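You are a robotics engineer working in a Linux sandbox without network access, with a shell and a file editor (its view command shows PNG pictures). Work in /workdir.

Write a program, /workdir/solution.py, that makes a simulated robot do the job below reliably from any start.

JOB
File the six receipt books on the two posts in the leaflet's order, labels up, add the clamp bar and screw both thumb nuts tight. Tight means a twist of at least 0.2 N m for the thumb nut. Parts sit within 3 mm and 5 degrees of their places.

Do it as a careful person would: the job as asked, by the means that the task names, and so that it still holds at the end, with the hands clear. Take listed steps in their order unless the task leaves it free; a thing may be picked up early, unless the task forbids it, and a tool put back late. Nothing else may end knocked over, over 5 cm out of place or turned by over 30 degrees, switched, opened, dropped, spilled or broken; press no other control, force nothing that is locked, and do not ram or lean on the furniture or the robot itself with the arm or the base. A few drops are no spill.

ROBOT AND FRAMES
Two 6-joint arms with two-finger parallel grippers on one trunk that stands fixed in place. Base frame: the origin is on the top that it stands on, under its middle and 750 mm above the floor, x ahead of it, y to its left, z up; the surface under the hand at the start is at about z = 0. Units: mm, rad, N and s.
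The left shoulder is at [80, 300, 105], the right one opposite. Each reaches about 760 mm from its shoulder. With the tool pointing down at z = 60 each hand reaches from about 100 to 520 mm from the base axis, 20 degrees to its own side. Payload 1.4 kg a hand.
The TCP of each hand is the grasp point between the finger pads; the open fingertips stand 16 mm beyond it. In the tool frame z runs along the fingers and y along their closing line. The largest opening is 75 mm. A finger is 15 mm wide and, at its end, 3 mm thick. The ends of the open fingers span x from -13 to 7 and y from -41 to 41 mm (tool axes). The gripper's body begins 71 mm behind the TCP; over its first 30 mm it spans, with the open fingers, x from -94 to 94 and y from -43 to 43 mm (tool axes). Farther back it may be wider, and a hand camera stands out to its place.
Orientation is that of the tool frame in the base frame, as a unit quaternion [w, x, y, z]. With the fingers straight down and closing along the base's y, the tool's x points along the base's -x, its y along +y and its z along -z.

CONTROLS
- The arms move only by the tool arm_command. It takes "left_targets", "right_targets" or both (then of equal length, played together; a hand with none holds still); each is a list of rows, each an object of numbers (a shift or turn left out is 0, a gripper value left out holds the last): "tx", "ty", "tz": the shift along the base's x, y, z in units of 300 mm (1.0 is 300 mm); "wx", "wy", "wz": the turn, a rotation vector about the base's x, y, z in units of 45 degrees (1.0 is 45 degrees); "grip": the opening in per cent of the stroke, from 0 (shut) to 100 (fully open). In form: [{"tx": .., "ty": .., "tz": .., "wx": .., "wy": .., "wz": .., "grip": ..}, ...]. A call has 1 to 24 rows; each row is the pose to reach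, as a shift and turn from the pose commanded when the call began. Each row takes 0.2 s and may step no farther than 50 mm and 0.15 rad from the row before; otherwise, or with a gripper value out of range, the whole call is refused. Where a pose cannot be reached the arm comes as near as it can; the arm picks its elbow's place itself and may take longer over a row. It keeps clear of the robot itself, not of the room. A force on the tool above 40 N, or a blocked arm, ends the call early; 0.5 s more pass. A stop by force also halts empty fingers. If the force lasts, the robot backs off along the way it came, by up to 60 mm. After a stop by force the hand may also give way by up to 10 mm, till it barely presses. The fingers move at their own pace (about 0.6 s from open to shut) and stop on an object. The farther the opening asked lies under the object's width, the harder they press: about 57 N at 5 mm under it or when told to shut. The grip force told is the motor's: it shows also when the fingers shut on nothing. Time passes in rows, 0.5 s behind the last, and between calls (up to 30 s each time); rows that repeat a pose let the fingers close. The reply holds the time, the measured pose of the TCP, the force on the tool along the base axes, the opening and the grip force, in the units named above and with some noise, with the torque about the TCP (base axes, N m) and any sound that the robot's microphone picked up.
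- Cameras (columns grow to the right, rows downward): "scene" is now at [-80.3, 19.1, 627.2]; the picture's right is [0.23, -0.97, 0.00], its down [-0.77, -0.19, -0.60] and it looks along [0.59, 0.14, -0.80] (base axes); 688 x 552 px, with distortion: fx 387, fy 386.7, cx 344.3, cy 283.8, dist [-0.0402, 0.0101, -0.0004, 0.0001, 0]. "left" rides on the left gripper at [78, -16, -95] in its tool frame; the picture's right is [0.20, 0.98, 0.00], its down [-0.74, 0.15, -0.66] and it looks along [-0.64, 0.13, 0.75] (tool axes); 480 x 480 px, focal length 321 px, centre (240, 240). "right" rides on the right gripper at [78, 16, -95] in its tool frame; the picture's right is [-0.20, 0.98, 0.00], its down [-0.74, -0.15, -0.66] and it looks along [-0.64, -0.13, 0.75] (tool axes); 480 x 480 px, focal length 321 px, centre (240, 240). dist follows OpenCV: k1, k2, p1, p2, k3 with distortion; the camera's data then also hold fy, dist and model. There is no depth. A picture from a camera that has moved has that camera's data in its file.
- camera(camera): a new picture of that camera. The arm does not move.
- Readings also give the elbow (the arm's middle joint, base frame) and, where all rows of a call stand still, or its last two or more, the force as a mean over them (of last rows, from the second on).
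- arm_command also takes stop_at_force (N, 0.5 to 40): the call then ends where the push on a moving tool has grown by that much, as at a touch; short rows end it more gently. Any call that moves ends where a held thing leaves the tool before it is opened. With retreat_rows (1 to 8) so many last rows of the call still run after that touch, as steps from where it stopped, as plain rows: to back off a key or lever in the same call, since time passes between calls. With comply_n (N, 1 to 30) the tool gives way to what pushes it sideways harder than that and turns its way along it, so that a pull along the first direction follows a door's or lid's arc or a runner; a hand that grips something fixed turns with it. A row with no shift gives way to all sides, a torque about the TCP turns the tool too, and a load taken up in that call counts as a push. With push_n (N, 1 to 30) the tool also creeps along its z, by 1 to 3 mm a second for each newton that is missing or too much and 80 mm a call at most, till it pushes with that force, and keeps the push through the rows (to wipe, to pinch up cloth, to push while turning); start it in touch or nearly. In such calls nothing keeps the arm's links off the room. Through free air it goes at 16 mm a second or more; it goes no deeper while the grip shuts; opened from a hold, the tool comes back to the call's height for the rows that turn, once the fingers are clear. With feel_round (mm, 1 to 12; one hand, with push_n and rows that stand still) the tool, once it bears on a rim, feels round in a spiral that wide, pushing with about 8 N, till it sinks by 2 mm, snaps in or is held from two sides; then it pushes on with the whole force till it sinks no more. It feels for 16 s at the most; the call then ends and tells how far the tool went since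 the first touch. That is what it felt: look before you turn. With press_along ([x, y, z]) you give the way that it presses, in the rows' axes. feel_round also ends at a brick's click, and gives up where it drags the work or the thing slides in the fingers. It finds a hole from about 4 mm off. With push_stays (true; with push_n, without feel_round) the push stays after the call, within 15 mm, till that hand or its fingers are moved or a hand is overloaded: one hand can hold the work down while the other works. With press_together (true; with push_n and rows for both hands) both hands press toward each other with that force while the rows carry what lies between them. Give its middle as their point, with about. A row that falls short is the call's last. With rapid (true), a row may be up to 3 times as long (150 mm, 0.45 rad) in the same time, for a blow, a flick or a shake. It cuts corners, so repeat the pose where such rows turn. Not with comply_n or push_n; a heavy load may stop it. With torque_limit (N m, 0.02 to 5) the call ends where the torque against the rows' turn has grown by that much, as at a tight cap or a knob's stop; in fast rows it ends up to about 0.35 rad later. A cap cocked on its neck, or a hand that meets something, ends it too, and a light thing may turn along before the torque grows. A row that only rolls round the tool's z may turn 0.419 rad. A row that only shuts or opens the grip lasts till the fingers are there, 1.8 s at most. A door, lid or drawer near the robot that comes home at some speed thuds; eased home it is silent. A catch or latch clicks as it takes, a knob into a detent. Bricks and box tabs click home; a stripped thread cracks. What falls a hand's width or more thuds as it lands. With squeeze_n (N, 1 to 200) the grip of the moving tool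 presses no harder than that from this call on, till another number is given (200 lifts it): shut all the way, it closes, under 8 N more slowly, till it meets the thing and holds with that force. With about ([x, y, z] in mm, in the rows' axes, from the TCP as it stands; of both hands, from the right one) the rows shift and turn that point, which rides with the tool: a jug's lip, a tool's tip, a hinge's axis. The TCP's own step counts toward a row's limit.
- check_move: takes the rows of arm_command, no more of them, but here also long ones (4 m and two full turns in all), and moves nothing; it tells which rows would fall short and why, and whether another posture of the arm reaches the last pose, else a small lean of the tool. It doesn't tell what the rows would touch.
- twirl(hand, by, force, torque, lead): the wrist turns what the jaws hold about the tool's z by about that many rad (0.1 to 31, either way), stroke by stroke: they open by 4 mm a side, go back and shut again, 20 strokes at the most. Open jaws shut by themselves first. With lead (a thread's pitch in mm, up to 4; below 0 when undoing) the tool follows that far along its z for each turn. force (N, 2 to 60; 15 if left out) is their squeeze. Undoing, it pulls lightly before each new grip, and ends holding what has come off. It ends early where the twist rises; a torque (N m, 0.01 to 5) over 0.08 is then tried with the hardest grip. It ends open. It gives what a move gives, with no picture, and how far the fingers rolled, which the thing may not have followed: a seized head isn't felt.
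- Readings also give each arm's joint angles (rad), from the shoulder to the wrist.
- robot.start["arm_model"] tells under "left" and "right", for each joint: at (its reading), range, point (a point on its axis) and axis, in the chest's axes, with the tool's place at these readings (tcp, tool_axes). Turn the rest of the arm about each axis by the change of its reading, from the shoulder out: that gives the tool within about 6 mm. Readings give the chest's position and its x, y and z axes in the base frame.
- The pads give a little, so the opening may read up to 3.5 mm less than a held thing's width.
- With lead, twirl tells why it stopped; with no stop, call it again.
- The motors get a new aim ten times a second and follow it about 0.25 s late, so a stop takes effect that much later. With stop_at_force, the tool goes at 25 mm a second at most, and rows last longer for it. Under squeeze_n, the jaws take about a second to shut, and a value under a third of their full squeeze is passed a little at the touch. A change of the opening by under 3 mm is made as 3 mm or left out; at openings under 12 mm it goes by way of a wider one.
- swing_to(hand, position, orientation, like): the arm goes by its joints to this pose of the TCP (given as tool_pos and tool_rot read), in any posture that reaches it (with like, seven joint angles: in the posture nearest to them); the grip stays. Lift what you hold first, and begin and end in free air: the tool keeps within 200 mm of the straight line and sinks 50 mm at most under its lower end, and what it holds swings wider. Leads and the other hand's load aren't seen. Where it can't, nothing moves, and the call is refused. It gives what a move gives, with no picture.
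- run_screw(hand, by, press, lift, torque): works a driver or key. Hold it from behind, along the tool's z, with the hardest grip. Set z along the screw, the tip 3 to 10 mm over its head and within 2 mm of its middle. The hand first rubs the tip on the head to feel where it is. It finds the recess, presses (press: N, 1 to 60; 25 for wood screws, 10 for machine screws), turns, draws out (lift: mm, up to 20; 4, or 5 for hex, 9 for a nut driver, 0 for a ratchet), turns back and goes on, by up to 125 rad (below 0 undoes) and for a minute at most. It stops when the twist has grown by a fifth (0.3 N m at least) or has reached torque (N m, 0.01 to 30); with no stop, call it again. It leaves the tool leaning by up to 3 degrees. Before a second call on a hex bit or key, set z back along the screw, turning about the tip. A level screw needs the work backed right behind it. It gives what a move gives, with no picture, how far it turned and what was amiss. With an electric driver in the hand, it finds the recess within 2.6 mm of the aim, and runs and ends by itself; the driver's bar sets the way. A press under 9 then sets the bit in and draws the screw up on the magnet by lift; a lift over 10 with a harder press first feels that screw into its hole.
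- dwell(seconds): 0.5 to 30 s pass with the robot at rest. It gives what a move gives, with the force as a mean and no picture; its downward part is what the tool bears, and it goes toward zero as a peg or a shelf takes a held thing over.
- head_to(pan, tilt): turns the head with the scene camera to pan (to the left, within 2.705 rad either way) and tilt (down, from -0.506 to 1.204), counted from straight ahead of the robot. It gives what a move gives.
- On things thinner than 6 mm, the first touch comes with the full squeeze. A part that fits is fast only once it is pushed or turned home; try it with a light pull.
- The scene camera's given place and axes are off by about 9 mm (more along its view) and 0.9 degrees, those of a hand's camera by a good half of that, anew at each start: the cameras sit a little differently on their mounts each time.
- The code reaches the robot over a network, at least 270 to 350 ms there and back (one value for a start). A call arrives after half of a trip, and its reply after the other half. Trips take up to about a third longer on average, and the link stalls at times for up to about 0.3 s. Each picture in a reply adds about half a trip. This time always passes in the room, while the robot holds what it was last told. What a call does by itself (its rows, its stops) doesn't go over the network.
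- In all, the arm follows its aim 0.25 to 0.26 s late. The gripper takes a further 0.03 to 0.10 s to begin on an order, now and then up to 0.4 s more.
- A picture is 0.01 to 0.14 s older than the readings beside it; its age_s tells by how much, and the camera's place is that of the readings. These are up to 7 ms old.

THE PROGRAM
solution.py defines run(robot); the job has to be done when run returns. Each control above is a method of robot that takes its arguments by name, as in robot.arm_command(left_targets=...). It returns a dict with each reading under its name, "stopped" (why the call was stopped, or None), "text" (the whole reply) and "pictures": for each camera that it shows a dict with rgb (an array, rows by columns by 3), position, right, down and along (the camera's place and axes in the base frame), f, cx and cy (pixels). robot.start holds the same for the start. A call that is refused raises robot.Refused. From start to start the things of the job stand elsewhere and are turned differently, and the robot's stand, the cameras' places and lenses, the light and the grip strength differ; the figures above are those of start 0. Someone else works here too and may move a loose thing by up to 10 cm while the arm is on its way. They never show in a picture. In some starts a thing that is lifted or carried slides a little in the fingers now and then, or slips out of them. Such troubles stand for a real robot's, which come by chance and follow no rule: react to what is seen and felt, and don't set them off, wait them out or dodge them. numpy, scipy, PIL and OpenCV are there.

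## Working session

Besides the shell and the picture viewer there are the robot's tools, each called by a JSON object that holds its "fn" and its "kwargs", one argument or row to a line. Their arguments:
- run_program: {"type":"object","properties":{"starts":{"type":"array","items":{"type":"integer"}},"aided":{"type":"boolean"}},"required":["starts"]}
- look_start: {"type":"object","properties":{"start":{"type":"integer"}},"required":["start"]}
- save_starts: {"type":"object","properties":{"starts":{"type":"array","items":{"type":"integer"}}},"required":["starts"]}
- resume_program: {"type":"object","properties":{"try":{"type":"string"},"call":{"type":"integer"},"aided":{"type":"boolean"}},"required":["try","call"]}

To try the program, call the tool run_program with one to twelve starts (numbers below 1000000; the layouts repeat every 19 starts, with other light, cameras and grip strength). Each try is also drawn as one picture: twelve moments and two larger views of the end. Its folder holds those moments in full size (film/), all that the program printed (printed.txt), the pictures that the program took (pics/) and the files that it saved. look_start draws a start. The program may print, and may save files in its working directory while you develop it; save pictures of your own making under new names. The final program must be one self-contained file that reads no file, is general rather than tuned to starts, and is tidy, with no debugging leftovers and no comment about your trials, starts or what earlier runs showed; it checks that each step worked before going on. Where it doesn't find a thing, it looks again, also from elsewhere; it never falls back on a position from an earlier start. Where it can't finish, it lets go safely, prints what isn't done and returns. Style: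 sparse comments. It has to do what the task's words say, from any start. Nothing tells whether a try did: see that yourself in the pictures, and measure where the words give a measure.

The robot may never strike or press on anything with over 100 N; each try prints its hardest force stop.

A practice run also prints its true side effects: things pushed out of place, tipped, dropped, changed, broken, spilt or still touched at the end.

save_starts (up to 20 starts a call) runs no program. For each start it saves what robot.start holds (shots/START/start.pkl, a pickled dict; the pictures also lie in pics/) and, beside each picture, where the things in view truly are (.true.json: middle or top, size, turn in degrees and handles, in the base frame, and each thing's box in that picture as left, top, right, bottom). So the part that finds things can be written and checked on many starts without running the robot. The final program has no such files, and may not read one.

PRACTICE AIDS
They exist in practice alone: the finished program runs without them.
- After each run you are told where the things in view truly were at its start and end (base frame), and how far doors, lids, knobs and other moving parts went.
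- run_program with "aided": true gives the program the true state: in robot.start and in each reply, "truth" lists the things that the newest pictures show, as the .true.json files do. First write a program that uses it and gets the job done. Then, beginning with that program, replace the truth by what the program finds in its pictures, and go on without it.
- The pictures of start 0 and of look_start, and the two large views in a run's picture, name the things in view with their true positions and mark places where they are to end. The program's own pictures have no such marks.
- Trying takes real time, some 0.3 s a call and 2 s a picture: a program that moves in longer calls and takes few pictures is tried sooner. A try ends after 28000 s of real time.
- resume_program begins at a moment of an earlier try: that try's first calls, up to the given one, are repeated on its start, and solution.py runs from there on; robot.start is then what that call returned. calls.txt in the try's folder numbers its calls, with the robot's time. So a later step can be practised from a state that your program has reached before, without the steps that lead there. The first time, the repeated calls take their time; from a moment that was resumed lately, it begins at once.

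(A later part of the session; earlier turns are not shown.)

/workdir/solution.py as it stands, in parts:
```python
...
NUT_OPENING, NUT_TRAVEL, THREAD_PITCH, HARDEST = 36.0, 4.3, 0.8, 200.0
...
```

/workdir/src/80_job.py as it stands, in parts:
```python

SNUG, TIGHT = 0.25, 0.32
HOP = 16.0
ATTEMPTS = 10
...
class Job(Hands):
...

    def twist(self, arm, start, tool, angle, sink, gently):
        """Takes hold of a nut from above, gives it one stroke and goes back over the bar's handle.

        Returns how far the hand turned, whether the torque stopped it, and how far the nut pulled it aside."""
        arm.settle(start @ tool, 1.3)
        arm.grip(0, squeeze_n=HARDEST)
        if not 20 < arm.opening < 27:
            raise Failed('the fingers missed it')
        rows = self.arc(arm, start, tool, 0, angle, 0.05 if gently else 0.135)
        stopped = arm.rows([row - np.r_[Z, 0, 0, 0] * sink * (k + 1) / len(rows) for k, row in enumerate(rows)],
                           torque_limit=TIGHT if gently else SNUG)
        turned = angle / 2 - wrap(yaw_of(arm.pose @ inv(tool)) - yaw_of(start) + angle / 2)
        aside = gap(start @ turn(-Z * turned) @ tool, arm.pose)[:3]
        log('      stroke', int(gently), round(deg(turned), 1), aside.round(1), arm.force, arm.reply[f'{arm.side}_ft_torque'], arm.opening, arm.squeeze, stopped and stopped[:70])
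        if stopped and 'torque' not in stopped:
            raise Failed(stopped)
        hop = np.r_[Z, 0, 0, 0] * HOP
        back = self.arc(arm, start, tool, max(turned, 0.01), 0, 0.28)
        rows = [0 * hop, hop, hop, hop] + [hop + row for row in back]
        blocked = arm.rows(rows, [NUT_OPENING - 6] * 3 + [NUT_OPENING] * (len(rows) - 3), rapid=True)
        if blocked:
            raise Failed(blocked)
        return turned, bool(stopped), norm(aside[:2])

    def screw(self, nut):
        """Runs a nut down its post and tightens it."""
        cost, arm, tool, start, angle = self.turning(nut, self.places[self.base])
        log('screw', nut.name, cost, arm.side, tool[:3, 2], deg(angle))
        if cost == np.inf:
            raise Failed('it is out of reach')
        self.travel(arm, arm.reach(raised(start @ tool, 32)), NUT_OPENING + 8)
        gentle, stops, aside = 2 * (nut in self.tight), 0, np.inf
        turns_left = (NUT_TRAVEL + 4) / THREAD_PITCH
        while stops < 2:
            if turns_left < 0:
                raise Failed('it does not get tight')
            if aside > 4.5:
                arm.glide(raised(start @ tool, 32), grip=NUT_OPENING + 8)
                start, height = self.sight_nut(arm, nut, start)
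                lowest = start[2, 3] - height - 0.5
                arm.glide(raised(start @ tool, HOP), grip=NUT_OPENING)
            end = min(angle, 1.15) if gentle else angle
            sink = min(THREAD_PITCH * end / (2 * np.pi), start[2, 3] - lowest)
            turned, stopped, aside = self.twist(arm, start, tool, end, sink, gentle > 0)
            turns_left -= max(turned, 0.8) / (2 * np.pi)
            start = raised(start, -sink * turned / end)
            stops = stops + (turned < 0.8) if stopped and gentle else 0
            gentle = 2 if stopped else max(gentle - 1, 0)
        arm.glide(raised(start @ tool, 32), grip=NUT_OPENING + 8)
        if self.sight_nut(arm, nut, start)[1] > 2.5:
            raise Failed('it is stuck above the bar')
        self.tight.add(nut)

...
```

```bash
cd /workdir; cat runs/036_start349/debug.txt | tail -70; diff <(cat src/*.py) runs/036_start349/solution.py | head -120; for f in runs/025*/debug.txt; do echo $f; grep -a "stroke 1" $f | cut -c1-190 | tail -12; done | head -120
```

```text
   1 1712.1 left sight [385.72 -40.62 155.94] [ 0.2  0.7 -1.  -0.   0.1 -0.1]
   3 1715.4 free 0 [-0.01, 0.03, -0.03] 44.0 [([397.0, -32.0, 99.0], 49.0), ([477.0, -39.0, 99.0], 119.0)]
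   5 1717.7 free 3 3.3 [0.04, 0.03, 0.03] [([397.0, -32.0, 99.0], 49.0), ([477.0, -39.0, 99.0], 119.0)]
   7 1720.0 free 6 6.4 [0.05, -0.01, 0.02] [([397.0, -32.0, 99.0], 49.0), ([477.0, -39.0, 99.0], 119.0)]
   9 1722.3 free 9 9.6 [0.02, -0.02, 0.05] [([397.0, -32.0, 99.0], 49.0), ([477.0, -39.0, 99.0], 119.0)]
  11 1724.6 free 12 12.4 [0.01, 0.02, 0.02] [([397.0, -32.0, 99.0], 49.0), ([477.0, -39.0, 99.0], 119.0)]
  17 1737.8 nut 0 [-0.14, -0.08, -0.01] 24.1 [([397.0, -32.0, 99.0], 49.0), ([477.0, -39.0, 99.0], 119.0)]
  19 1740.1 nut 3 0.7 [-0.02, -0.03, 0.23] [([397.0, -32.0, 99.0], 48.0), ([477.0, -39.0, 99.0], 119.0)]
  21 1742.4 nut 6 3.8 [-0.08, -0.03, 0.23] [([397.0, -32.0, 99.0], 45.0), ([477.0, -39.0, 99.0], 119.0)]
  23 1744.7 nut 9 6.6 [-0.06, -0.03, 0.25] [([397.0, -32.0, 99.0], 42.0), ([477.0, -39.0, 99.0], 119.0)]
  25 1747.0 nut 12 9.7 [-0.09, 0.0, 0.2] [([397.0, -32.0, 99.0], 39.0), ([477.0, -39.0, 99.0], 119.0)]
  27 1749.4 nut 15 12.8 [-0.11, 0.0, 0.27] [([397.0, -32.0, 99.0], 36.0), ([477.0, -39.0, 99.0], 119.0)]
  29 1751.6 nut 18 15.4 [-0.11, 0.05, 0.25] [([397.0, -32.0, 99.0], 35.0), ([477.0, -39.0, 99.0], 119.0)]
  31 1754.0 nut 21 18.6 [-0.11, 0.03, 0.24] [([397.0, -32.0, 99.0], 32.0), ([477.0, -39.0, 99.0], 119.0)]
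  33 1756.3 nut 24 21.5 [-0.06, 0.05, 0.26] [([397.0, -32.0, 99.0], 30.0), ([477.0, -39.0, 99.0], 119.0)]
  35 1758.6 nut 27 24.8 [0.01, 0.03, 0.27] [([397.0, -32.0, 99.0], 29.0), ([477.0, -39.0, 99.0], 119.0)]
  39 1770.4 right sight [476.23 -50.14 147.02] [334.  438.2  -4.8   9.6 -49.  146.6]
  44 1784.0 free 0 [-0.03, -0.03, -0.01] 43.7 [([397.0, -32.0, 99.0], 29.0), ([477.0, -39.0, 99.0], 119.0)]
  46 1786.3 free 3 2.7 [-0.01, 0.02, 0.07] [([397.0, -32.0, 99.0], 29.0), ([477.0, -39.0, 99.0], 119.0)]
  48 1788.6 free 6 6.3 [0.03, 0.03, 0.06] [([397.0, -32.0, 99.0], 29.0), ([477.0, -39.0, 99.0], 119.0)]
  50 1791.0 free 9 9.3 [-0.01, -0.03, 0.05] [([397.0, -32.0, 99.0], 29.0), ([477.0, -39.0, 99.0], 119.0)]
  52 1793.3 free 12 12.3 [0.01, 0.04, 0.01] [([397.0, -32.0, 99.0], 29.0), ([477.0, -39.0, 99.0], 119.0)]
  59 1809.7 nut 0 [0.01, -0.03, 0.31] 23.3 [([397.0, -32.0, 99.0], 29.0), ([477.0, -39.0, 99.0], 119.0)]
  61 1812.0 nut 3 0.5 [0.07, 0.19, 0.42] [([397.0, -32.0, 99.0], 29.0), ([477.0, -39.0, 99.0], 119.0)]
  63 1814.5 nut 6 4.9 [-0.03, 0.06, 0.06] [([397.0, -32.0, 99.0], 29.0), ([477.0, -39.0, 99.0], 119.0)]
  65 1816.9 nut 9 7.8 [-0.02, 0.0, 0.04] [([397.0, -32.0, 99.0], 29.0), ([477.0, -39.0, 99.0], 119.0)]
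  67 1819.2 nut 12 11.1 [-0.02, 0.07, 0.04] [([397.0, -32.0, 99.0], 29.0), ([477.0, -39.0, 99.0], 119.0)]
  69 1821.5 nut 15 14.0 [0.01, 0.0, 0.05] [([397.0, -32.0, 99.0], 29.0), ([477.0, -39.0, 99.0], 119.0)]
  71 1823.9 nut 18 16.8 [-0.01, 0.02, 0.04] [([397.0, -32.0, 99.0], 29.0), ([477.0, -39.0, 99.0], 119.0)]
  73 1826.1 nut 21 19.8 [0.04, 0.02, 0.05] [([397.0, -32.0, 99.0], 29.0), ([477.0, -39.0, 99.0], 119.0)]
  75 1828.4 nut 24 23.0 [0.02, 0.05, 0.04] [([397.0, -32.0, 99.0], 29.0), ([477.0, -39.0, 99.0], 119.0)]
  77 1830.7 nut 27 25.7 [0.01, 0.02, 0.04] [([397.0, -32.0, 99.0], 29.0), ([477.0, -39.0, 99.0], 119.0)]
  81 1841.7 END
1958a1959,2066
> 
> 
> import pickle, time, traceback
> np.set_printoptions(linewidth=200, suppress=True, precision=2)
> deg = np.degrees
> def show(T): return f'({T[0,3]:.1f},{T[1,3]:.1f},{T[2,3]:.1f}) yaw {deg(yaw_of(T)):.1f} up {deg(T[:2,2])}'
> def g6(x): return np.r_[x[:3], deg(x[3:])].round(1)
> class Rec:
>     def __init__(s, robot):
>         s._r = robot; s.start = robot.start; s.Refused = robot.Refused; s.log = []; s.base_count = 0; s.now = 0.0; _LOG['robot'] = s
>     def __getattr__(s, name):
>         f = getattr(s._r, name)
>         def call(**kw):
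>             rep = f(**kw); s.log.append((name, kw, rep)); s.now = rep.get('time', s.now) or s.now
>             return rep
>         return call
>     def save(s):
>         def pack(r):
>             r = dict(r); r['pictures'] = {c: {**p, 'rgb': cv2.imencode('.png', p['rgb'], [16, 1])[1]} for c, p in r.get('pictures', {}).items()}
>             return r
>         pickle.dump((pack(s.start), [(n, k, pack(r)) for n, k, r in s.log]), open('log.pkl', 'wb'))
> def checkpoint(job, tag=''):
>     n = len(job.robot.log) + getattr(job.robot, 'base_count', 0)
>     arms = [{k: getattr(a, k) for k in ('offsets', 'shift', 'mount', 'given_mount', 'cast', 'camera_shifts', 'home', 'points', 'axes', 'tool', 'foot', 'limits')} for a in job.arms]
>     for a, d in zip(job.arms, arms): d['held'] = {p.name: H for p, H in a.held.items()}
>     st = dict(arms=arms, places={p.name: T for p, T in job.places.items()}, filed=[p.name for p in job.base.filed], examined=[p.name for p in job.examined],
>               rest={k: getattr(job, k) for k in ('head_error', 'far_edge', 'sides', 'spots_seen')}, last_seen={p.name: P for p, P in job.last_seen.items()}, start={k: v for k, v in job.robot.start.items() if k != 'truth'}, n=n)
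>     pickle.dump(st, open(f'state_{n}.pkl', 'wb')); log('CHECKPOINT', n, tag)
> def restore(cls, robot, path):
>     st = pickle.load(open(path, 'rb')); live = robot.start
>     robot.start = st['start']; robot.base_count = st['n']
>     job = cls(robot); names = {p.name: p for p in [job.base] + job.parts}
>     for a, d in zip(job.arms, st['arms']):
>         a.__dict__.update(d); a.held = {names[k]: H for k, H in d['held'].items()}
>     job.places = {names[k]: T for k, T in st['places'].items()}; job.base.filed = [names[k] for k in st['filed']]
>     job.examined = {names[k] for k in st['examined']}; job.__dict__.update(st['rest']); job.overview = True
>     job.last_seen = {names[k]: P for k, P in st.get('last_seen', {}).items()}
>     rep = robot.dwell(seconds=0.5)
>     for a in job.arms: a.note(rep)
>     return job
> _LOG = {'f': None, 'robot': None}
> def log(*a):
>     r = _LOG['robot']
>     head = f'{len(r.log) + r.base_count:4d} {r.now:6.1f}' if r is not None else ''
>     if _LOG['f'] is None: _LOG['f'] = open('debug.txt', 'w') if r is not None else __import__('sys').stdout
>     print(head, *a, file=_LOG['f'], flush=True)
> def true_nut(job, arm, start):
>     r = job.robot.camera(camera=arm.side)
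>     t = [t for t in r.get('truth', []) if t['name'] == 'thumb nut' and norm(np.array(t['centre'][:2]) - start[:2, 3]) < 15]
>     return (t[0]['yaw'], t[0]['centre'][2]) if t else None
> PROBE_FROM = 8
> def probe(job, arm, start, tool, reached):
>     if len(job.base.filed) < PROBE_FROM: return
>     log('      PROBE before', true_nut(job, arm, start))
>     arm.grip(NUT_OPENING)
>     if reached > 0.05: arm.rows(job.arc(arm, start, tool, reached, 0, 0.14))
>     arm.settle(start @ tool, 0.7, 2); arm.grip(0, squeeze_n=HARDEST)
>     log('      PROBE gripped', true_nut(job, arm, start), arm.reply[f'{arm.side}_ft_torque'], arm.opening)
>     for k in range(5):
>         rows = job.arc(arm, start, tool, rad(6 * k), rad(6 * k + 6), 0.03)
>         arm.rows(rows + rows[-1:] * 3)
>         log('      PROBE', 6 * k + 6, round(deg(wrap(yaw_of(start) - yaw_of(arm.pose @ inv(tool)))), 1), true_nut(job, arm, start), arm.reply[f'{arm.side}_ft_torque'])
> _note = Arm.note
> def _note2(self, reply):
>     self.force, self.reply = np.array(reply[f'{self.side}_wrist_force']), reply
>     return _note(self, reply)
> Arm.note = _note2
> def nudge(x): return pose(x[:3], rot(x[3:6]))
> import json
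> def nuts_seen(robot, arm):
>     r = robot.camera(camera=arm.side)
>     return sorted((t['centre'], t['yaw']) for t in r.get('truth', []) if t['name'] == 'thumb nut')
> def sweep(robot, arm, T, tag, most):
>     axis = pose(apply(T, [0, 0, 16]))
>     tool = inv(axis) @ T
>     log(tag, 0, arm.reply[f'{arm.side}_ft_torque'], arm.opening, nuts_seen(robot, arm))
>     zero = arm.reply[f'{arm.side}_ft_torque'][2]
>     for k in range(most):
>         rows = Job.arc(arm, axis, tool, rad(3 * k), rad(3 * k + 3), 0.03)
>         arm.rows(rows + rows[-1:] * 3)
>         log(tag, 3 * k + 3, round(deg(wrap(yaw_of(T) - yaw_of(arm.pose))), 1), arm.reply[f'{arm.side}_ft_torque'], nuts_seen(robot, arm))
>         if abs(arm.reply[f'{arm.side}_ft_torque'][2] - zero) > 0.8: break
> def run(robot):
>     robot = Rec(robot)
>     try:
>         robot.start = pickle.load(open('/workdir/shots/349/start.pkl', 'rb'))
>         desk = Desk(robot)
>         desk.places[desk.base] = flat(438, -21, 0, rad(175)); desk.base.filed = list(desk.parts)
>         desk.spots_seen += [(513, 130), (503, -332)]; desk.set_borders()
>         reply = robot.dwell(seconds=0.5)
>         for arm in desk.arms: arm.note(reply)
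>         for arm, name in zip(desk.arms, ('710_left', '692_right')):
>             pic = json.load(open(f'/workdir/runs/034_start349/pics/{name}.json'))
>             sight = pose(-arm.camera_shifts[0]) @ camera_pose(pic) @ inv(arm.given_mount)
>             log(arm.side, 'sight', sight[:3, 3], g6(gap(arm.pose, sight)))
>             if arm.side == 'right':
>                 desk.travel(arm, arm.reach(raised(sight, 15)), 44)
>             arm.settle(sight, 0.8)
>             sweep(robot, arm, sight, 'free', 4)
>             arm.settle(sight, 0.8)
>             T = raised(sight, -33)
>             arm.glide(raised(T, 14), grip=36); arm.settle(T, 1.0)
>             arm.grip(0, squeeze_n=HARDEST)
>             sweep(robot, arm, T, 'nut', 9)
>             arm.grip(36); arm.glide(raised(arm.pose, 45)); desk.park(arm)
>         log('END')
>     except Exception:
>         log(traceback.format_exc()); print(traceback.format_exc()[-300:])
runs/025_start190/debug.txt
 364  830.0       stroke 1 33.5 [ 3.6 -5.3  0.6] [ 0.5 -0.7  0. ] [-0.17, 0.02, -0.11] 22.4 56.5 stopped in row 15 (left hand): the torque grew by the amount asked; th
runs/025_start191/debug.txt
runs/025_start192/debug.txt
runs/025_start193/debug.txt
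runs/025_start194/debug.txt
runs/025_start196/debug.txt
runs/025_start197/debug.txt
 374  916.8       stroke 1 10.6 [-0.5  2.   2.4] [-4.  -1.6  0.7] [0.1, 0.02, 0.02] 22.4 51.9 stopped in row 5 (right hand): the torque grew by the amount asked; th
 472 1220.6       stroke 1 18.1 [ 0.3 -0.5 -0.6] [-2.   1.1 -1.3] [-0.09, -0.07, -0.07] 22.4 51.4 stopped in row 8 (left hand): the torque grew by the amount asked; the
runs/025_start199/debug.txt
runs/025_start201/debug.txt
runs/025_start205/debug.txt
 544 1314.0       stroke 1 64.3 [ 2.1 -0.2  0.2] [-6.8  1.4  0.9] [0.05, 0.06, 0.06] 22.5 58.2 None
 562 1360.5       stroke 1 65.0 [-2.6  1.4  1.1] [-5.4  1.8  0. ] [-0.15, -0.09, 0.04] 22.7 58.3 None
runs/025_start206/debug.txt
runs/025_start207/debug.txt
```

```bash
cd /workdir; cp src/80_job.py dev/80_job_v1.py
python3 - <<'E'
p='src/80_job.py'; s=open(p).read()
def rep(a,b):
    global s
    assert s.count(a)==1,a
    s=s.replace(a,b)
rep("SNUG, TIGHT = 0.25, 0.32\n","SNUG, TIGHT, FIRM = 0.25, 0.32, 0.46\n")
rep("def twist(self, arm, start, tool, angle, sink, gently):","def twist(self, arm, start, tool, angle, sink, limit):")
rep("0.05 if gently else 0.135)","0.05 if limit > SNUG else 0.135)")
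rep("torque_limit=TIGHT if gently else SNUG)","torque_limit=limit)")
rep("int(gently), round(deg(turned)","limit, round(deg(turned)")
rep('''"""Runs a nut down its post and tightens it."""''','''"""Runs a nut down its post and tightens it; one that is tight already is drawn up more firmly."""''')
rep("""        turns_left = (NUT_TRAVEL + 4) / THREAD_PITCH
""","""        turns_left = (NUT_TRAVEL + 4) / THREAD_PITCH
        # The fingers may slip before the firm twist is reached, so only so many strokes ask for it.
        limits = iter([FIRM] * 4 * (nut in self.tight))
""")
rep("self.twist(arm, start, tool, end, sink, gentle > 0)","self.twist(arm, start, tool, end, sink, next(limits, TIGHT) if gentle else SNUG)")
open(p,'w').write(s)
E
python3 dev/final.py; diff dev/final_v1.py solution.py; python3 -c "import solution"; awk 'length>125' solution.py | wc -l; cp solution.py dev/final_v2.py
```

```text
used once: []
attrs never read: set()
unused in grasps {'T'}
undefined: set()
lines 1938 long []
1512c1512
< SNUG, TIGHT = 0.25, 0.32
---
> SNUG, TIGHT, FIRM = 0.25, 0.32, 0.46
1844c1844
<     def twist(self, arm, start, tool, angle, sink, gently):
---
>     def twist(self, arm, start, tool, angle, sink, limit):
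1852c1852
<         rows = self.arc(arm, start, tool, 0, angle, 0.05 if gently else 0.135)
---
>         rows = self.arc(arm, start, tool, 0, angle, 0.05 if limit > SNUG else 0.135)
1854c1854
<                            torque_limit=TIGHT if gently else SNUG)
---
>                            torque_limit=limit)
1868c1868
<         """Runs a nut down its post and tightens it."""
---
>         """Runs a nut down its post and tightens it; one that is tight already is drawn up more firmly."""
1874a1875,1876
>         # The fingers may slip before the firm twist is reached, so only so many strokes ask for it.
>         limits = iter([FIRM] * 4 * (nut in self.tight))
1885c1887
<             turned, stopped, aside = self.twist(arm, start, tool, end, sink, gentle > 0)
---
>             turned, stopped, aside = self.twist(arm, start, tool, end, sink, next(limits, TIGHT) if gentle else SNUG)
0
```

{"fn": "run_program", "kwargs": {
  "starts": [360,361,362,363,364,365,366,367,368,369]
}}

```text
start 360: the program ran to its end; ended at 1634 s after 637 calls; force stops 0; side effects: none; picture: runs/037_start360/film.png
truly, at the start (base frame, mm): post file base middle [409.0, 187.0, 51.0], turned 160.0 degrees; january receipt book middle [308.0, -117.0, 14.0], turned -91.0 degrees; february receipt book middle [455.0, 401.0, 14.0], turned -101.0 degrees; march receipt book middle [249.0, 451.0, 14.0], turned -43.0 degrees; april receipt book middle [224.0, -112.0, 14.0], turned -94.0 degrees; may receipt book middle [372.0, 415.0, 14.0], turned -96.0 degrees; june receipt book middle [448.0, -120.0, 14.0], turned 42.0 degrees; clamp bar middle [518.0, 391.0, 18.0], turned -99.0 degrees; thumb nut middle [516.0, -223.0, 8.0], turned -32.0 degrees; thumb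 nut middle [479.0, -11.0, 8.0], turned -130.0 degrees; ballpoint pen middle [321.0, -270.0, 4.0], turned -172.0 degrees; left receipt board middle [390.0, 412.0, 4.0], turned -99.0 degrees; right receipt board middle [326.0, -118.0, 4.0], turned -93.0 degrees; file cover middle [569.0, -541.0, 44.0], turned to -0.0 degrees (shut 0.0, open 178.0); lever arch file middle [570.0, -540.0, 23.0], turned 138.0 degrees; file cover middle [476.0, -616.0, 119.0], turned to -0.0 degrees (shut 0.0, open 178.0)
truly, at the end (base frame, mm): post file base middle [409.0, 187.0, 51.0], turned 159.0 degrees; january receipt book middle [411.0, 189.0, 22.0], turned 160.0 degrees; february receipt book middle [410.0, 190.0, 33.0], turned 160.0 degrees; march receipt book middle [410.0, 189.0, 45.0], turned 159.0 degrees; april receipt book middle [410.0, 189.0, 57.0], turned 159.0 degrees; may receipt book middle [411.0, 189.0, 69.0], turned 159.0 degrees; june receipt book middle [411.0, 189.0, 81.0], turned 159.0 degrees; clamp bar middle [404.0, 174.0, 97.0], turned 160.0 degrees; thumb nut middle [367.0, 188.0, 99.0], turned 140.0 degrees; thumb nut middle [442.0, 160.0, 99.0], turned 114.0 degrees; left receipt board middle [390.0, 412.0, 4.0], turned -99.0 degrees; ballpoint pen middle [321.0, -270.0, 4.0], turned -172.0 degrees; file cover middle [476.0, -616.0, 119.0], turned to -0.0 degrees (shut 0.0, open 178.0); lever arch file middle [475.0, -615.0, 83.0], turned -144.0 degrees; file cover middle [569.0, -541.0, 44.0], turned to -0.0 degrees (shut 0.0, open 178.0); right receipt board middle [326.0, -118.0, 4.0], turned -93.0 degrees
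truly, parts that move: file cover turns from 0 (shut) to 178 (open) degrees: -0 at the start, -0 to -0 on the way, -0 at the end; file cover turns from 0 (shut) to 178 (open) degrees: -0 at the start, -0 to -0 on the way, -0 at the end; file cover turns from 0 (shut) to 178 (open) degrees: -0 at the start, -0 to -0 on the way, -0 at the end

start 361: the program ran to its end; ended at 1384 s after 566 calls; force stops 0; side effects: none; picture: runs/037_start361/film.png
truly, at the start (base frame, mm): post file base middle [280.0, 114.0, 51.0], turned -8.0 degrees; january receipt book middle [274.0, -149.0, 14.0], turned -95.0 degrees; february receipt book middle [367.0, 340.0, 14.0], turned -94.0 degrees; march receipt book middle [175.0, 306.0, 14.0], turned 102.0 degrees; april receipt book middle [190.0, -138.0, 14.0], turned -98.0 degrees; may receipt book middle [283.0, 343.0, 14.0], turned -89.0 degrees; june receipt book middle [357.0, -159.0, 14.0], turned -99.0 degrees; clamp bar middle [452.0, 255.0, 17.0], turned -69.0 degrees; thumb nut middle [337.0, -266.0, 10.0], turned -176.0 degrees; thumb nut middle [435.0, -197.0, 16.0], turned -151.0 degrees; left receipt board middle [301.0, 343.0, 4.0], turned -92.0 degrees; ballpoint pen middle [271.0, -320.0, 4.0], turned -172.0 degrees; right receipt board middle [292.0, -151.0, 4.0], turned -97.0 degrees; tape roll middle [655.0, 385.0, 24.0], turned 180.0 degrees; file cover middle [519.0, -591.0, 44.0], turned to -0.0 degrees (shut 0.0, open 178.0); lever arch file middle [520.0, -590.0, 23.0], turned 138.0 degrees
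truly, at the end (base frame, mm): post file base middle [280.0, 114.0, 51.0], turned -8.0 degrees; january receipt book middle [280.0, 112.0, 22.0], turned -9.0 degrees; february receipt book middle [280.0, 112.0, 33.0], turned -9.0 degrees; march receipt book middle [279.0, 112.0, 45.0], turned -9.0 degrees; april receipt book middle [280.0, 112.0, 57.0], turned -8.0 degrees; may receipt book middle [280.0, 112.0, 69.0], turned -9.0 degrees; june receipt book middle [279.0, 112.0, 81.0], turned -9.0 degrees; clamp bar middle [282.0, 128.0, 97.0], turned -8.0 degrees; thumb nut middle [322.0, 122.0, 98.0], turned 124.0 degrees; thumb nut middle [242.0, 134.0, 99.0], turned 83.0 degrees; ballpoint pen middle [271.0, -320.0, 4.0], turned -172.0 degrees; left receipt board middle [301.0, 343.0, 4.0], turned -92.0 degrees; file cover middle [426.0, -666.0, 119.0], turned to -0.0 degrees (shut 0.0, open 178.0); lever arch file middle [425.0, -665.0, 83.0], turned -144.0 degrees; file cover middle [519.0, -591.0, 44.0], turned to -0.0 degrees (shut 0.0, open 178.0); right receipt board middle [292.0, -151.0, 4.0], turned -97.0 degrees
truly, parts that move: file cover turns from 0 (shut) to 178 (open) degrees: -0 at the start, -0 to -0 on the way, -0 at the end; file cover turns from 0 (shut) to 178 (open) degrees: -0 at the start, -0 to -0 on the way, -0 at the end; file cover turns from 0 (shut) to 178 (open) degrees: -0 at the start, -0 to -0 on the way, -0 at the end

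start 362: the program ran to its end; ended at 1693 s after 657 calls; force stops 0; side effects: none; picture: runs/037_start362/film.png
truly, at the start (base frame, mm): post file base middle [391.0, 91.0, 51.0], turned -32.0 degrees; january receipt book middle [331.0, -220.0, 14.0], turned -85.0 degrees; february receipt book middle [426.0, 300.0, 14.0], turned -92.0 degrees; march receipt book middle [213.0, 385.0, 14.0], turned -138.0 degrees; april receipt book middle [246.0, -224.0, 14.0], turned -88.0 degrees; may receipt book middle [342.0, 300.0, 14.0], turned -87.0 degrees; june receipt book middle [414.0, -215.0, 14.0], turned -89.0 degrees; clamp bar middle [508.0, 277.0, 18.0], turned -93.0 degrees; thumb nut middle [502.0, -291.0, 16.0], turned -28.0 degrees; thumb nut middle [419.0, -108.0, 10.0], turned 125.0 degrees; left receipt board middle [360.0, 300.0, 4.0], turned -90.0 degrees; right receipt board middle [349.0, -219.0, 4.0], turned -87.0 degrees; ballpoint pen middle [321.0, -370.0, 4.0], turned -172.0 degrees; tape roll middle [705.0, 335.0, 24.0], turned 180.0 degrees; file cover middle [569.0, -641.0, 44.0], turned to -0.0 degrees (shut 0.0, open 178.0); lever arch file middle [570.0, -640.0, 23.0], turned 138.0 degrees
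truly, at the end (base frame, mm): post file base middle [391.0, 91.0, 51.0], turned -32.0 degrees; january receipt book middle [391.0, 89.0, 22.0], turned -33.0 degrees; february receipt book middle [390.0, 89.0, 33.0], turned -33.0 degrees; march receipt book middle [390.0, 90.0, 45.0], turned -33.0 degrees; april receipt book middle [390.0, 89.0, 57.0], turned -32.0 degrees; may receipt book middle [390.0, 89.0, 69.0], turned -32.0 degrees; june receipt book middle [390.0, 89.0, 81.0], turned -33.0 degrees; clamp bar middle [399.0, 103.0, 97.0], turned -33.0 degrees; thumb nut middle [365.0, 125.0, 99.0], turned -132.0 degrees; thumb nut middle [433.0, 82.0, 99.0], turned -150.0 degrees; ballpoint pen middle [321.0, -370.0, 4.0], turned -172.0 degrees; left receipt board middle [360.0, 300.0, 4.0], turned -90.0 degrees; right receipt board middle [349.0, -219.0, 4.0], turned -87.0 degrees; file cover middle [476.0, -716.0, 119.0], turned to -0.0 degrees (shut 0.0, open 178.0); lever arch file middle [475.0, -715.0, 83.0], turned -144.0 degrees; visitor chair middle [90.0, -316.0, -359.0], turned 90.0 degrees
truly, parts that move: file cover turns from 0 (shut) to 178 (open) degrees: -0 at the start, -0 to -0 on the way, -0 at the end; file cover turns from 0 (shut) to 178 (open) degrees: -0 at the start, -0 to -0 on the way, -0 at the end; file cover turns from 0 (shut) to 178 (open) degrees: -0 at the start, -0 to -0 on the way, -0 at the end

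start 363: the program ran to its end; ended at 1700 s after 702 calls; force stops 0; side effects: none; picture: runs/037_start363/film.png
truly, at the start (base frame, mm): post file base middle [354.0, 143.0, 51.0], turned 164.0 degrees; january receipt book middle [327.0, -161.0, 14.0], turned -93.0 degrees; february receipt book middle [361.0, 340.0, 14.0], turned -89.0 degrees; march receipt book middle [167.0, 286.0, 14.0], turned 104.0 degrees; april receipt book middle [242.0, -153.0, 14.0], turned -96.0 degrees; may receipt book middle [277.0, 336.0, 14.0], turned -84.0 degrees; june receipt book middle [408.0, -262.0, 14.0], turned -92.0 degrees; clamp bar middle [455.0, 309.0, 16.0], turned 79.0 degrees; thumb nut middle [467.0, -75.0, 16.0], turned 42.0 degrees; thumb nut middle [468.0, -224.0, 16.0], turned 162.0 degrees; left receipt board middle [296.0, 337.0, 4.0], turned -87.0 degrees; ballpoint pen middle [271.0, -320.0, 4.0], turned -172.0 degrees; right receipt board middle [344.0, -162.0, 4.0], turned -95.0 degrees; tape roll middle [655.0, 385.0, 24.0], turned 180.0 degrees; file cover middle [519.0, -591.0, 44.0], turned to -0.0 degrees (shut 0.0, open 178.0); lever arch file middle [520.0, -590.0, 23.0], turned 138.0 degrees
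truly, at the end (base frame, mm): post file base middle [354.0, 143.0, 51.0], turned 163.0 degrees; january receipt book middle [354.0, 145.0, 22.0], turned 163.0 degrees; february receipt book middle [355.0, 145.0, 33.0], turned 163.0 degrees; march receipt book middle [355.0, 145.0, 45.0], turned 163.0 degrees; april receipt book middle [355.0, 145.0, 57.0], turned 163.0 degrees; may receipt book middle [354.0, 145.0, 69.0], turned 163.0 degrees; june receipt book middle [354.0, 145.0, 81.0], turned 163.0 degrees; clamp bar middle [349.0, 130.0, 97.0], turned -16.0 degrees; thumb nut middle [388.0, 118.0, 99.0], turned -112.0 degrees; thumb nut middle [312.0, 141.0, 99.0], turned 12.0 degrees; ballpoint pen middle [271.0, -320.0, 4.0], turned -172.0 degrees; left receipt board middle [295.0, 337.0, 4.0], turned -87.0 degrees; file cover middle [426.0, -666.0, 119.0], turned to -0.0 degrees (shut 0.0, open 178.0); lever arch file middle [425.0, -665.0, 83.0], turned -144.0 degrees; file cover middle [519.0, -591.0, 44.0], turned to -0.0 degrees (shut 0.0, open 178.0); lever arch file middle [520.0, -590.0, 23.0], turned 138.0 degrees
truly, parts that move: file cover turns from 0 (shut) to 178 (open) degrees: -0 at the start, -0 to -0 on the way, -0 at the end; file cover turns from 0 (shut) to 178 (open) degrees: -0 at the start, -0 to -0 on the way, -0 at the end; file cover turns from 0 (shut) to 178 (open) degrees: -0 at the start, -0 to -0 on the way, -0 at the end

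start 364: the program ran to its end; ended at 1600 s after 639 calls; force stops 0; side effects: none; picture: runs/037_start364/film.png
truly, at the start (base frame, mm): post file base middle [363.0, 140.0, 51.0], turned 160.0 degrees; january receipt book middle [308.0, -179.0, 14.0], turned -86.0 degrees; february receipt book middle [378.0, 361.0, 14.0], turned -94.0 degrees; march receipt book middle [179.0, 276.0, 14.0], turned 107.0 degrees; april receipt book middle [223.0, -182.0, 14.0], turned -89.0 degrees; may receipt book middle [294.0, 364.0, 14.0], turned -89.0 degrees; june receipt book middle [391.0, -177.0, 14.0], turned -90.0 degrees; clamp bar middle [442.0, 358.0, 18.0], turned -92.0 degrees; thumb nut middle [448.0, -118.0, 16.0], turned 85.0 degrees; thumb nut middle [468.0, -273.0, 16.0], turned -93.0 degrees; left receipt board middle [312.0, 363.0, 4.0], turned -92.0 degrees; ballpoint pen middle [271.0, -320.0, 4.0], turned -172.0 degrees; right receipt board middle [325.0, -179.0, 4.0], turned -88.0 degrees; tape roll middle [655.0, 385.0, 24.0], turned 180.0 degrees; file cover middle [519.0, -591.0, 44.0], turned to -0.0 degrees (shut 0.0, open 178.0); receipt file leaflet middle [675.0, 107.0, 133.0], turned -91.0 degrees
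truly, at the end (base frame, mm): post file base middle [363.0, 140.0, 51.0], turned 159.0 degrees; january receipt book middle [364.0, 142.0, 22.0], turned 159.0 degrees; february receipt book middle [364.0, 141.0, 33.0], turned 159.0 degrees; march receipt book middle [364.0, 142.0, 45.0], turned 160.0 degrees; april receipt book middle [364.0, 142.0, 57.0], turned 159.0 degrees; may receipt book middle [364.0, 142.0, 69.0], turned 159.0 degrees; june receipt book middle [364.0, 142.0, 81.0], turned 159.0 degrees; clamp bar middle [357.0, 127.0, 97.0], turned 160.0 degrees; thumb nut middle [395.0, 113.0, 99.0], turned -81.0 degrees; thumb nut middle [320.0, 141.0, 99.0], turned 121.0 degrees; left receipt board middle [312.0, 363.0, 4.0], turned -92.0 degrees; ballpoint pen middle [271.0, -320.0, 4.0], turned -172.0 degrees; file cover middle [426.0, -666.0, 119.0], turned to -0.0 degrees (shut 0.0, open 178.0); lever arch file middle [425.0, -665.0, 83.0], turned -144.0 degrees; right receipt board middle [325.0, -179.0, 4.0], turned -88.0 degrees; file cover middle [519.0, -591.0, 44.0], turned to -0.0 degrees (shut 0.0, open 178.0)
truly, parts that move: file cover turns from 0 (shut) to 178 (open) degrees: -0 at the start, -0 to -0 on the way, -0 at the end; file cover turns from 0 (shut) to 178 (open) degrees: -0 at the start, -0 to -0 on the way, -0 at the end; file cover turns from 0 (shut) to 178 (open) degrees: -0 at the start, -0 to -0 on the way, -0 at the end

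start 365: the program ran to its end; ended at 1396 s after 541 calls; force stops 0; side effects: none; picture: runs/037_start365/film.png
truly, at the start (base frame, mm): post file base middle [333.0, -30.0, 51.0], turned -112.0 degrees; january receipt book middle [307.0, -274.0, 14.0], turned -90.0 degrees; february receipt book middle [362.0, 253.0, 14.0], turned -96.0 degrees; march receipt book middle [169.0, 231.0, 14.0], turned 93.0 degrees; april receipt book middle [222.0, -271.0, 14.0], turned -93.0 degrees; may receipt book middle [278.0, 259.0, 14.0], turned -91.0 degrees; june receipt book middle [390.0, -277.0, 14.0], turned -94.0 degrees; clamp bar middle [457.0, 264.0, 17.0], turned 40.0 degrees; thumb nut middle [462.0, -172.0, 11.0], turned 173.0 degrees; thumb nut middle [457.0, -267.0, 16.0], turned -175.0 degrees; right receipt board middle [324.0, -274.0, 4.0], turned -92.0 degrees; left receipt board middle [296.0, 258.0, 4.0], turned -94.0 degrees; ballpoint pen middle [271.0, -420.0, 4.0], turned -172.0 degrees; tape roll middle [655.0, 285.0, 24.0], turned 180.0 degrees; receipt file leaflet middle [645.0, 8.0, 133.0], turned -88.0 degrees; label packet middle [795.0, -320.0, 2.0], turned -166.0 degrees
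truly, at the end (base frame, mm): post file base middle [334.0, -30.0, 51.0], turned -112.0 degrees; january receipt book middle [332.0, -29.0, 22.0], turned -113.0 degrees; february receipt book middle [332.0, -30.0, 33.0], turned -112.0 degrees; march receipt book middle [332.0, -29.0, 45.0], turned -113.0 degrees; april receipt book middle [331.0, -29.0, 57.0], turned -113.0 degrees; may receipt book middle [331.0, -30.0, 69.0], turned -112.0 degrees; june receipt book middle [331.0, -30.0, 81.0], turned -113.0 degrees; clamp bar middle [346.0, -36.0, 97.0], turned -112.0 degrees; thumb nut middle [331.0, -73.0, 99.0], turned -65.0 degrees; thumb nut middle [362.0, 1.0, 99.0], turned 72.0 degrees; ballpoint pen middle [271.0, -420.0, 4.0], turned -172.0 degrees; left receipt board middle [296.0, 258.0, 4.0], turned -94.0 degrees; right receipt board middle [324.0, -274.0, 4.0], turned -92.0 degrees; file cover middle [426.0, -766.0, 119.0], turned to -0.0 degrees (shut 0.0, open 178.0); lever arch file middle [425.0, -765.0, 83.0], turned -144.0 degrees; file cover middle [519.0, -691.0, 44.0], turned to -0.0 degrees (shut 0.0, open 178.0)
truly, parts that move: file cover turns from 0 (shut) to 178 (open) degrees: -0 at the start, -0 to -0 on the way, -0 at the end; file cover turns from 0 (shut) to 178 (open) degrees: -0 at the start, -0 to -0 on the way, -0 at the end; file cover turns from 0 (shut) to 178 (open) degrees: -0 at the start, -0 to -0 on the way, -0 at the end

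start 366: the program ran to its end; ended at 1359 s after 510 calls; force stops 0; side effects: none; picture: runs/037_start366/film.png
truly, at the start (base frame, mm): post file base middle [349.0, -61.0, 51.0], turned -107.0 degrees; january receipt book middle [337.0, -295.0, 14.0], turned -91.0 degrees; february receipt book middle [435.0, 209.0, 14.0], turned -90.0 degrees; march receipt book middle [215.0, 262.0, 14.0], turned -63.0 degrees; april receipt book middle [252.0, -290.0, 14.0], turned -94.0 degrees; may receipt book middle [340.0, 222.0, 14.0], turned 104.0 degrees; june receipt book middle [419.0, -300.0, 14.0], turned -95.0 degrees; clamp bar middle [518.0, 180.0, 18.0], turned -90.0 degrees; thumb nut middle [491.0, -212.0, 16.0], turned 4.0 degrees; thumb nut middle [405.0, -428.0, 8.0], turned 157.0 degrees; right receipt board middle [354.0, -296.0, 4.0], turned -93.0 degrees; left receipt board middle [370.0, 206.0, 4.0], turned -88.0 degrees; ballpoint pen middle [321.0, -470.0, 4.0], turned -172.0 degrees; tape roll middle [705.0, 235.0, 24.0], turned 180.0 degrees; receipt file leaflet middle [740.0, -45.0, 133.0], turned -90.0 degrees
truly, at the end (base frame, mm): post file base middle [348.0, -61.0, 51.0], turned -107.0 degrees; january receipt book middle [346.0, -61.0, 22.0], turned -107.0 degrees; february receipt book middle [346.0, -60.0, 33.0], turned -107.0 degrees; march receipt book middle [347.0, -60.0, 45.0], turned -107.0 degrees; april receipt book middle [346.0, -61.0, 57.0], turned -107.0 degrees; may receipt book middle [347.0, -60.0, 69.0], turned -107.0 degrees; june receipt book middle [347.0, -61.0, 81.0], turned -107.0 degrees; clamp bar middle [362.0, -66.0, 97.0], turned -107.0 degrees; thumb nut middle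 [373.0, -27.0, 99.0], turned -18.0 degrees; thumb nut middle [350.0, -103.0, 99.0], turned 8.0 degrees; ballpoint pen middle [321.0, -470.0, 4.0], turned -172.0 degrees; right receipt board middle [354.0, -296.0, 4.0], turned -93.0 degrees; left receipt board middle [369.0, 206.0, 4.0], turned -88.0 degrees; visitor chair middle [90.0, -416.0, -359.0], turned 90.0 degrees
truly, parts that move: file cover turns from 0 (shut) to 178 (open) degrees: -0 at the start, -0 to -0 on the way, -0 at the end; file cover turns from 0 (shut) to 178 (open) degrees: -0 at the start, -0 to -0 on the way, -0 at the end; file cover turns from 0 (shut) to 178 (open) degrees: -0 at the start, -0 to -0 on the way, -0 at the end

start 367: the program ran to its end; ended at 1699 s after 641 calls; force stops 0; side effects: none; picture: runs/037_start367/film.png
truly, at the start (base frame, mm): post file base middle [448.0, -25.0, 51.0], turned 19.0 degrees; january receipt book middle [339.0, -310.0, 14.0], turned -79.0 degrees; february receipt book middle [416.0, 187.0, 14.0], turned -94.0 degrees; march receipt book middle [256.0, 232.0, 14.0], turned 92.0 degrees; april receipt book middle [256.0, -324.0, 14.0], turned -82.0 degrees; may receipt book middle [332.0, 190.0, 14.0], turned -89.0 degrees; june receipt book middle [421.0, -297.0, 14.0], turned -83.0 degrees; clamp bar middle [481.0, 184.0, 18.0], turned -92.0 degrees; thumb nut middle [511.0, -276.0, 11.0], turned -3.0 degrees; thumb nut middle [515.0, -241.0, 8.0], turned 155.0 degrees; right receipt board middle [357.0, -307.0, 4.0], turned -81.0 degrees; left receipt board middle [351.0, 189.0, 4.0], turned -92.0 degrees; ballpoint pen middle [321.0, -470.0, 4.0], turned -172.0 degrees; tape roll middle [705.0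, 235.0, 24.0], turned 180.0 degrees; receipt file leaflet middle [690.0, -38.0, 133.0], turned -91.0 degrees
truly, at the end (base frame, mm): post file base middle [447.0, -25.0, 51.0], turned 19.0 degrees; january receipt book middle [449.0, -27.0, 22.0], turned 19.0 degrees; february receipt book middle [449.0, -28.0, 33.0], turned 19.0 degrees; march receipt book middle [448.0, -28.0, 45.0], turned 19.0 degrees; april receipt book middle [448.0, -27.0, 57.0], turned 19.0 degrees; may receipt book middle [449.0, -28.0, 69.0], turned 19.0 degrees; june receipt book middle [448.0, -28.0, 81.0], turned 19.0 degrees; clamp bar middle [444.0, -12.0, 97.0], turned 19.0 degrees; thumb nut middle [481.0, 1.0, 99.0], turned -140.0 degrees; thumb nut middle [405.0, -25.0, 99.0], turned -1.0 degrees; ballpoint pen middle [321.0, -470.0, 4.0], turned -172.0 degrees; right receipt board middle [357.0, -308.0, 4.0], turned -81.0 degrees; left receipt board middle [351.0, 189.0, 4.0], turned -92.0 degrees; visitor chair middle [90.0, -416.0, -359.0], turned 90.0 degrees
truly, parts that move: file cover turns from 0 (shut) to 178 (open) degrees: -0 at the start, -0 to -0 on the way, -0 at the end

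start 368: the program ran to its end; ended at 2087 s after 821 calls; force stops 0; side effects: none; picture: runs/037_start368/film.png
truly, at the start (base frame, mm): post file base middle [438.0, -21.0, 51.0], turned 176.0 degrees; january receipt book middle [362.0, -282.0, 14.0], turned -94.0 degrees; february receipt book middle [411.0, 181.0, 14.0], turned -113.0 degrees; march receipt book middle [254.0, 242.0, 14.0], turned -110.0 degrees; april receipt book middle [277.0, -272.0, 14.0], turned -97.0 degrees; may receipt book middle [332.0, 211.0, 14.0], turned -108.0 degrees; june receipt book middle [444.0, -291.0, 14.0], turned -98.0 degrees; clamp bar middle [513.0, 130.0, 8.0], turned -109.0 degrees; thumb nut middle [511.0, -263.0, 16.0], turned -96.0 degrees; thumb nut middle [503.0, -332.0, 16.0], turned -96.0 degrees; right receipt board middle [379.0, -284.0, 4.0], turned -96.0 degrees; left receipt board middle [349.0, 205.0, 4.0], turned -111.0 degrees; ballpoint pen middle [321.0, -470.0, 4.0], turned -172.0 degrees; tape roll middle [705.0, 235.0, 24.0], turned 180.0 degrees; receipt file leaflet middle [740.0, -45.0, 133.0], turned -90.0 degrees
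truly, at the end (base frame, mm): post file base middle [437.0, -21.0, 51.0], turned 175.0 degrees; january receipt book middle [437.0, -20.0, 22.0], turned 175.0 degrees; february receipt book middle [438.0, -19.0, 33.0], turned 176.0 degrees; march receipt book middle [438.0, -20.0, 45.0], turned 176.0 degrees; april receipt book middle [438.0, -19.0, 57.0], turned 176.0 degrees; may receipt book middle [438.0, -20.0, 69.0], turned 175.0 degrees; june receipt book middle [438.0, -19.0, 81.0], turned 176.0 degrees; clamp bar middle [435.0, -35.0, 97.0], turned 175.0 degrees; thumb nut middle [396.0, -32.0, 99.0], turned 158.0 degrees; thumb nut middle [476.0, -39.0, 99.0], turned 125.0 degrees; ballpoint pen middle [321.0, -470.0, 4.0], turned -172.0 degrees; right receipt board middle [379.0, -284.0, 4.0], turned -96.0 degrees; left receipt board middle [349.0, 205.0, 4.0], turned -111.0 degrees; visitor chair middle [90.0, -416.0, -359.0], turned 90.0 degrees
truly, parts that move: file cover turns from 0 (shut) to 178 (open) degrees: -0 at the start, -0 to -0 on the way, -0 at the end
Stopped - second thumb nut: the fingers missed it. Not done: second thumb nut

start 369: the program ran to its end; ended at 1552 s after 582 calls; force stops 0; side effects: none; picture: runs/037_start369/film.png
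truly, at the start (base frame, mm): post file base middle [447.0, 24.0, 51.0], turned -176.0 degrees; january receipt book middle [350.0, -253.0, 14.0], turned -89.0 degrees; february receipt book middle [439.0, 235.0, 14.0], turned -89.0 degrees; march receipt book middle [230.0, 278.0, 14.0], turned -167.0 degrees; april receipt book middle [265.0, -252.0, 14.0], turned -92.0 degrees; may receipt book middle [356.0, 231.0, 14.0], turned -84.0 degrees; june receipt book middle [518.0, -165.0, 14.0], turned 83.0 degrees; clamp bar middle [504.0, 238.0, 18.0], turned -87.0 degrees; thumb nut middle [425.0, -163.0, 16.0], turned -115.0 degrees; thumb nut middle [500.0, -331.0, 16.0], turned -43.0 degrees; left receipt board middle [374.0, 232.0, 4.0], turned -87.0 degrees; right receipt board middle [367.0, -253.0, 4.0], turned -91.0 degrees; ballpoint pen middle [321.0, -420.0, 4.0], turned -172.0 degrees; tape roll middle [705.0, 285.0, 24.0], turned 180.0 degrees; file cover middle [569.0, -691.0, 44.0], turned to -0.0 degrees (shut 0.0, open 178.0); lever arch file middle [570.0, -690.0, 23.0], turned 138.0 degrees
truly, at the end (base frame, mm): post file base middle [447.0, 24.0, 51.0], turned -176.0 degrees; january receipt book middle [447.0, 26.0, 22.0], turned -176.0 degrees; february receipt book middle [447.0, 27.0, 33.0], turned -176.0 degrees; march receipt book middle [446.0, 27.0, 45.0], turned -176.0 degrees; april receipt book middle [447.0, 26.0, 57.0], turned -176.0 degrees; may receipt book middle [447.0, 27.0, 69.0], turned -176.0 degrees; june receipt book middle [447.0, 27.0, 81.0], turned -176.0 degrees; clamp bar middle [448.0, 11.0, 97.0], turned 4.0 degrees; thumb nut middle [488.0, 13.0, 99.0], turned 137.0 degrees; thumb nut middle [408.0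, 8.0, 99.0], turned 121.0 degrees; ballpoint pen middle [321.0, -420.0, 4.0], turned -172.0 degrees; right receipt board middle [367.0, -253.0, 4.0], turned -91.0 degrees; left receipt board middle [374.0, 232.0, 4.0], turned -87.0 degrees; visitor chair middle [90.0, -366.0, -359.0], turned 90.0 degrees; file cover middle [476.0, -766.0, 119.0], turned to -0.0 degrees (shut 0.0, open 178.0); lever arch file middle [475.0, -765.0, 83.0], turned -144.0 degrees
truly, parts that move: file cover turns from 0 (shut) to 178 (open) degrees: -0 at the start, -0 to -0 on the way, -0 at the end; file cover turns from 0 (shut) to 178 (open) degrees: -0 at the start, -0 to -0 on the way, -0 at the end; file cover turns from 0 (shut) to 178 (open) degrees: -0 at the start, -0 to -0 on the way, -0 at the end
```

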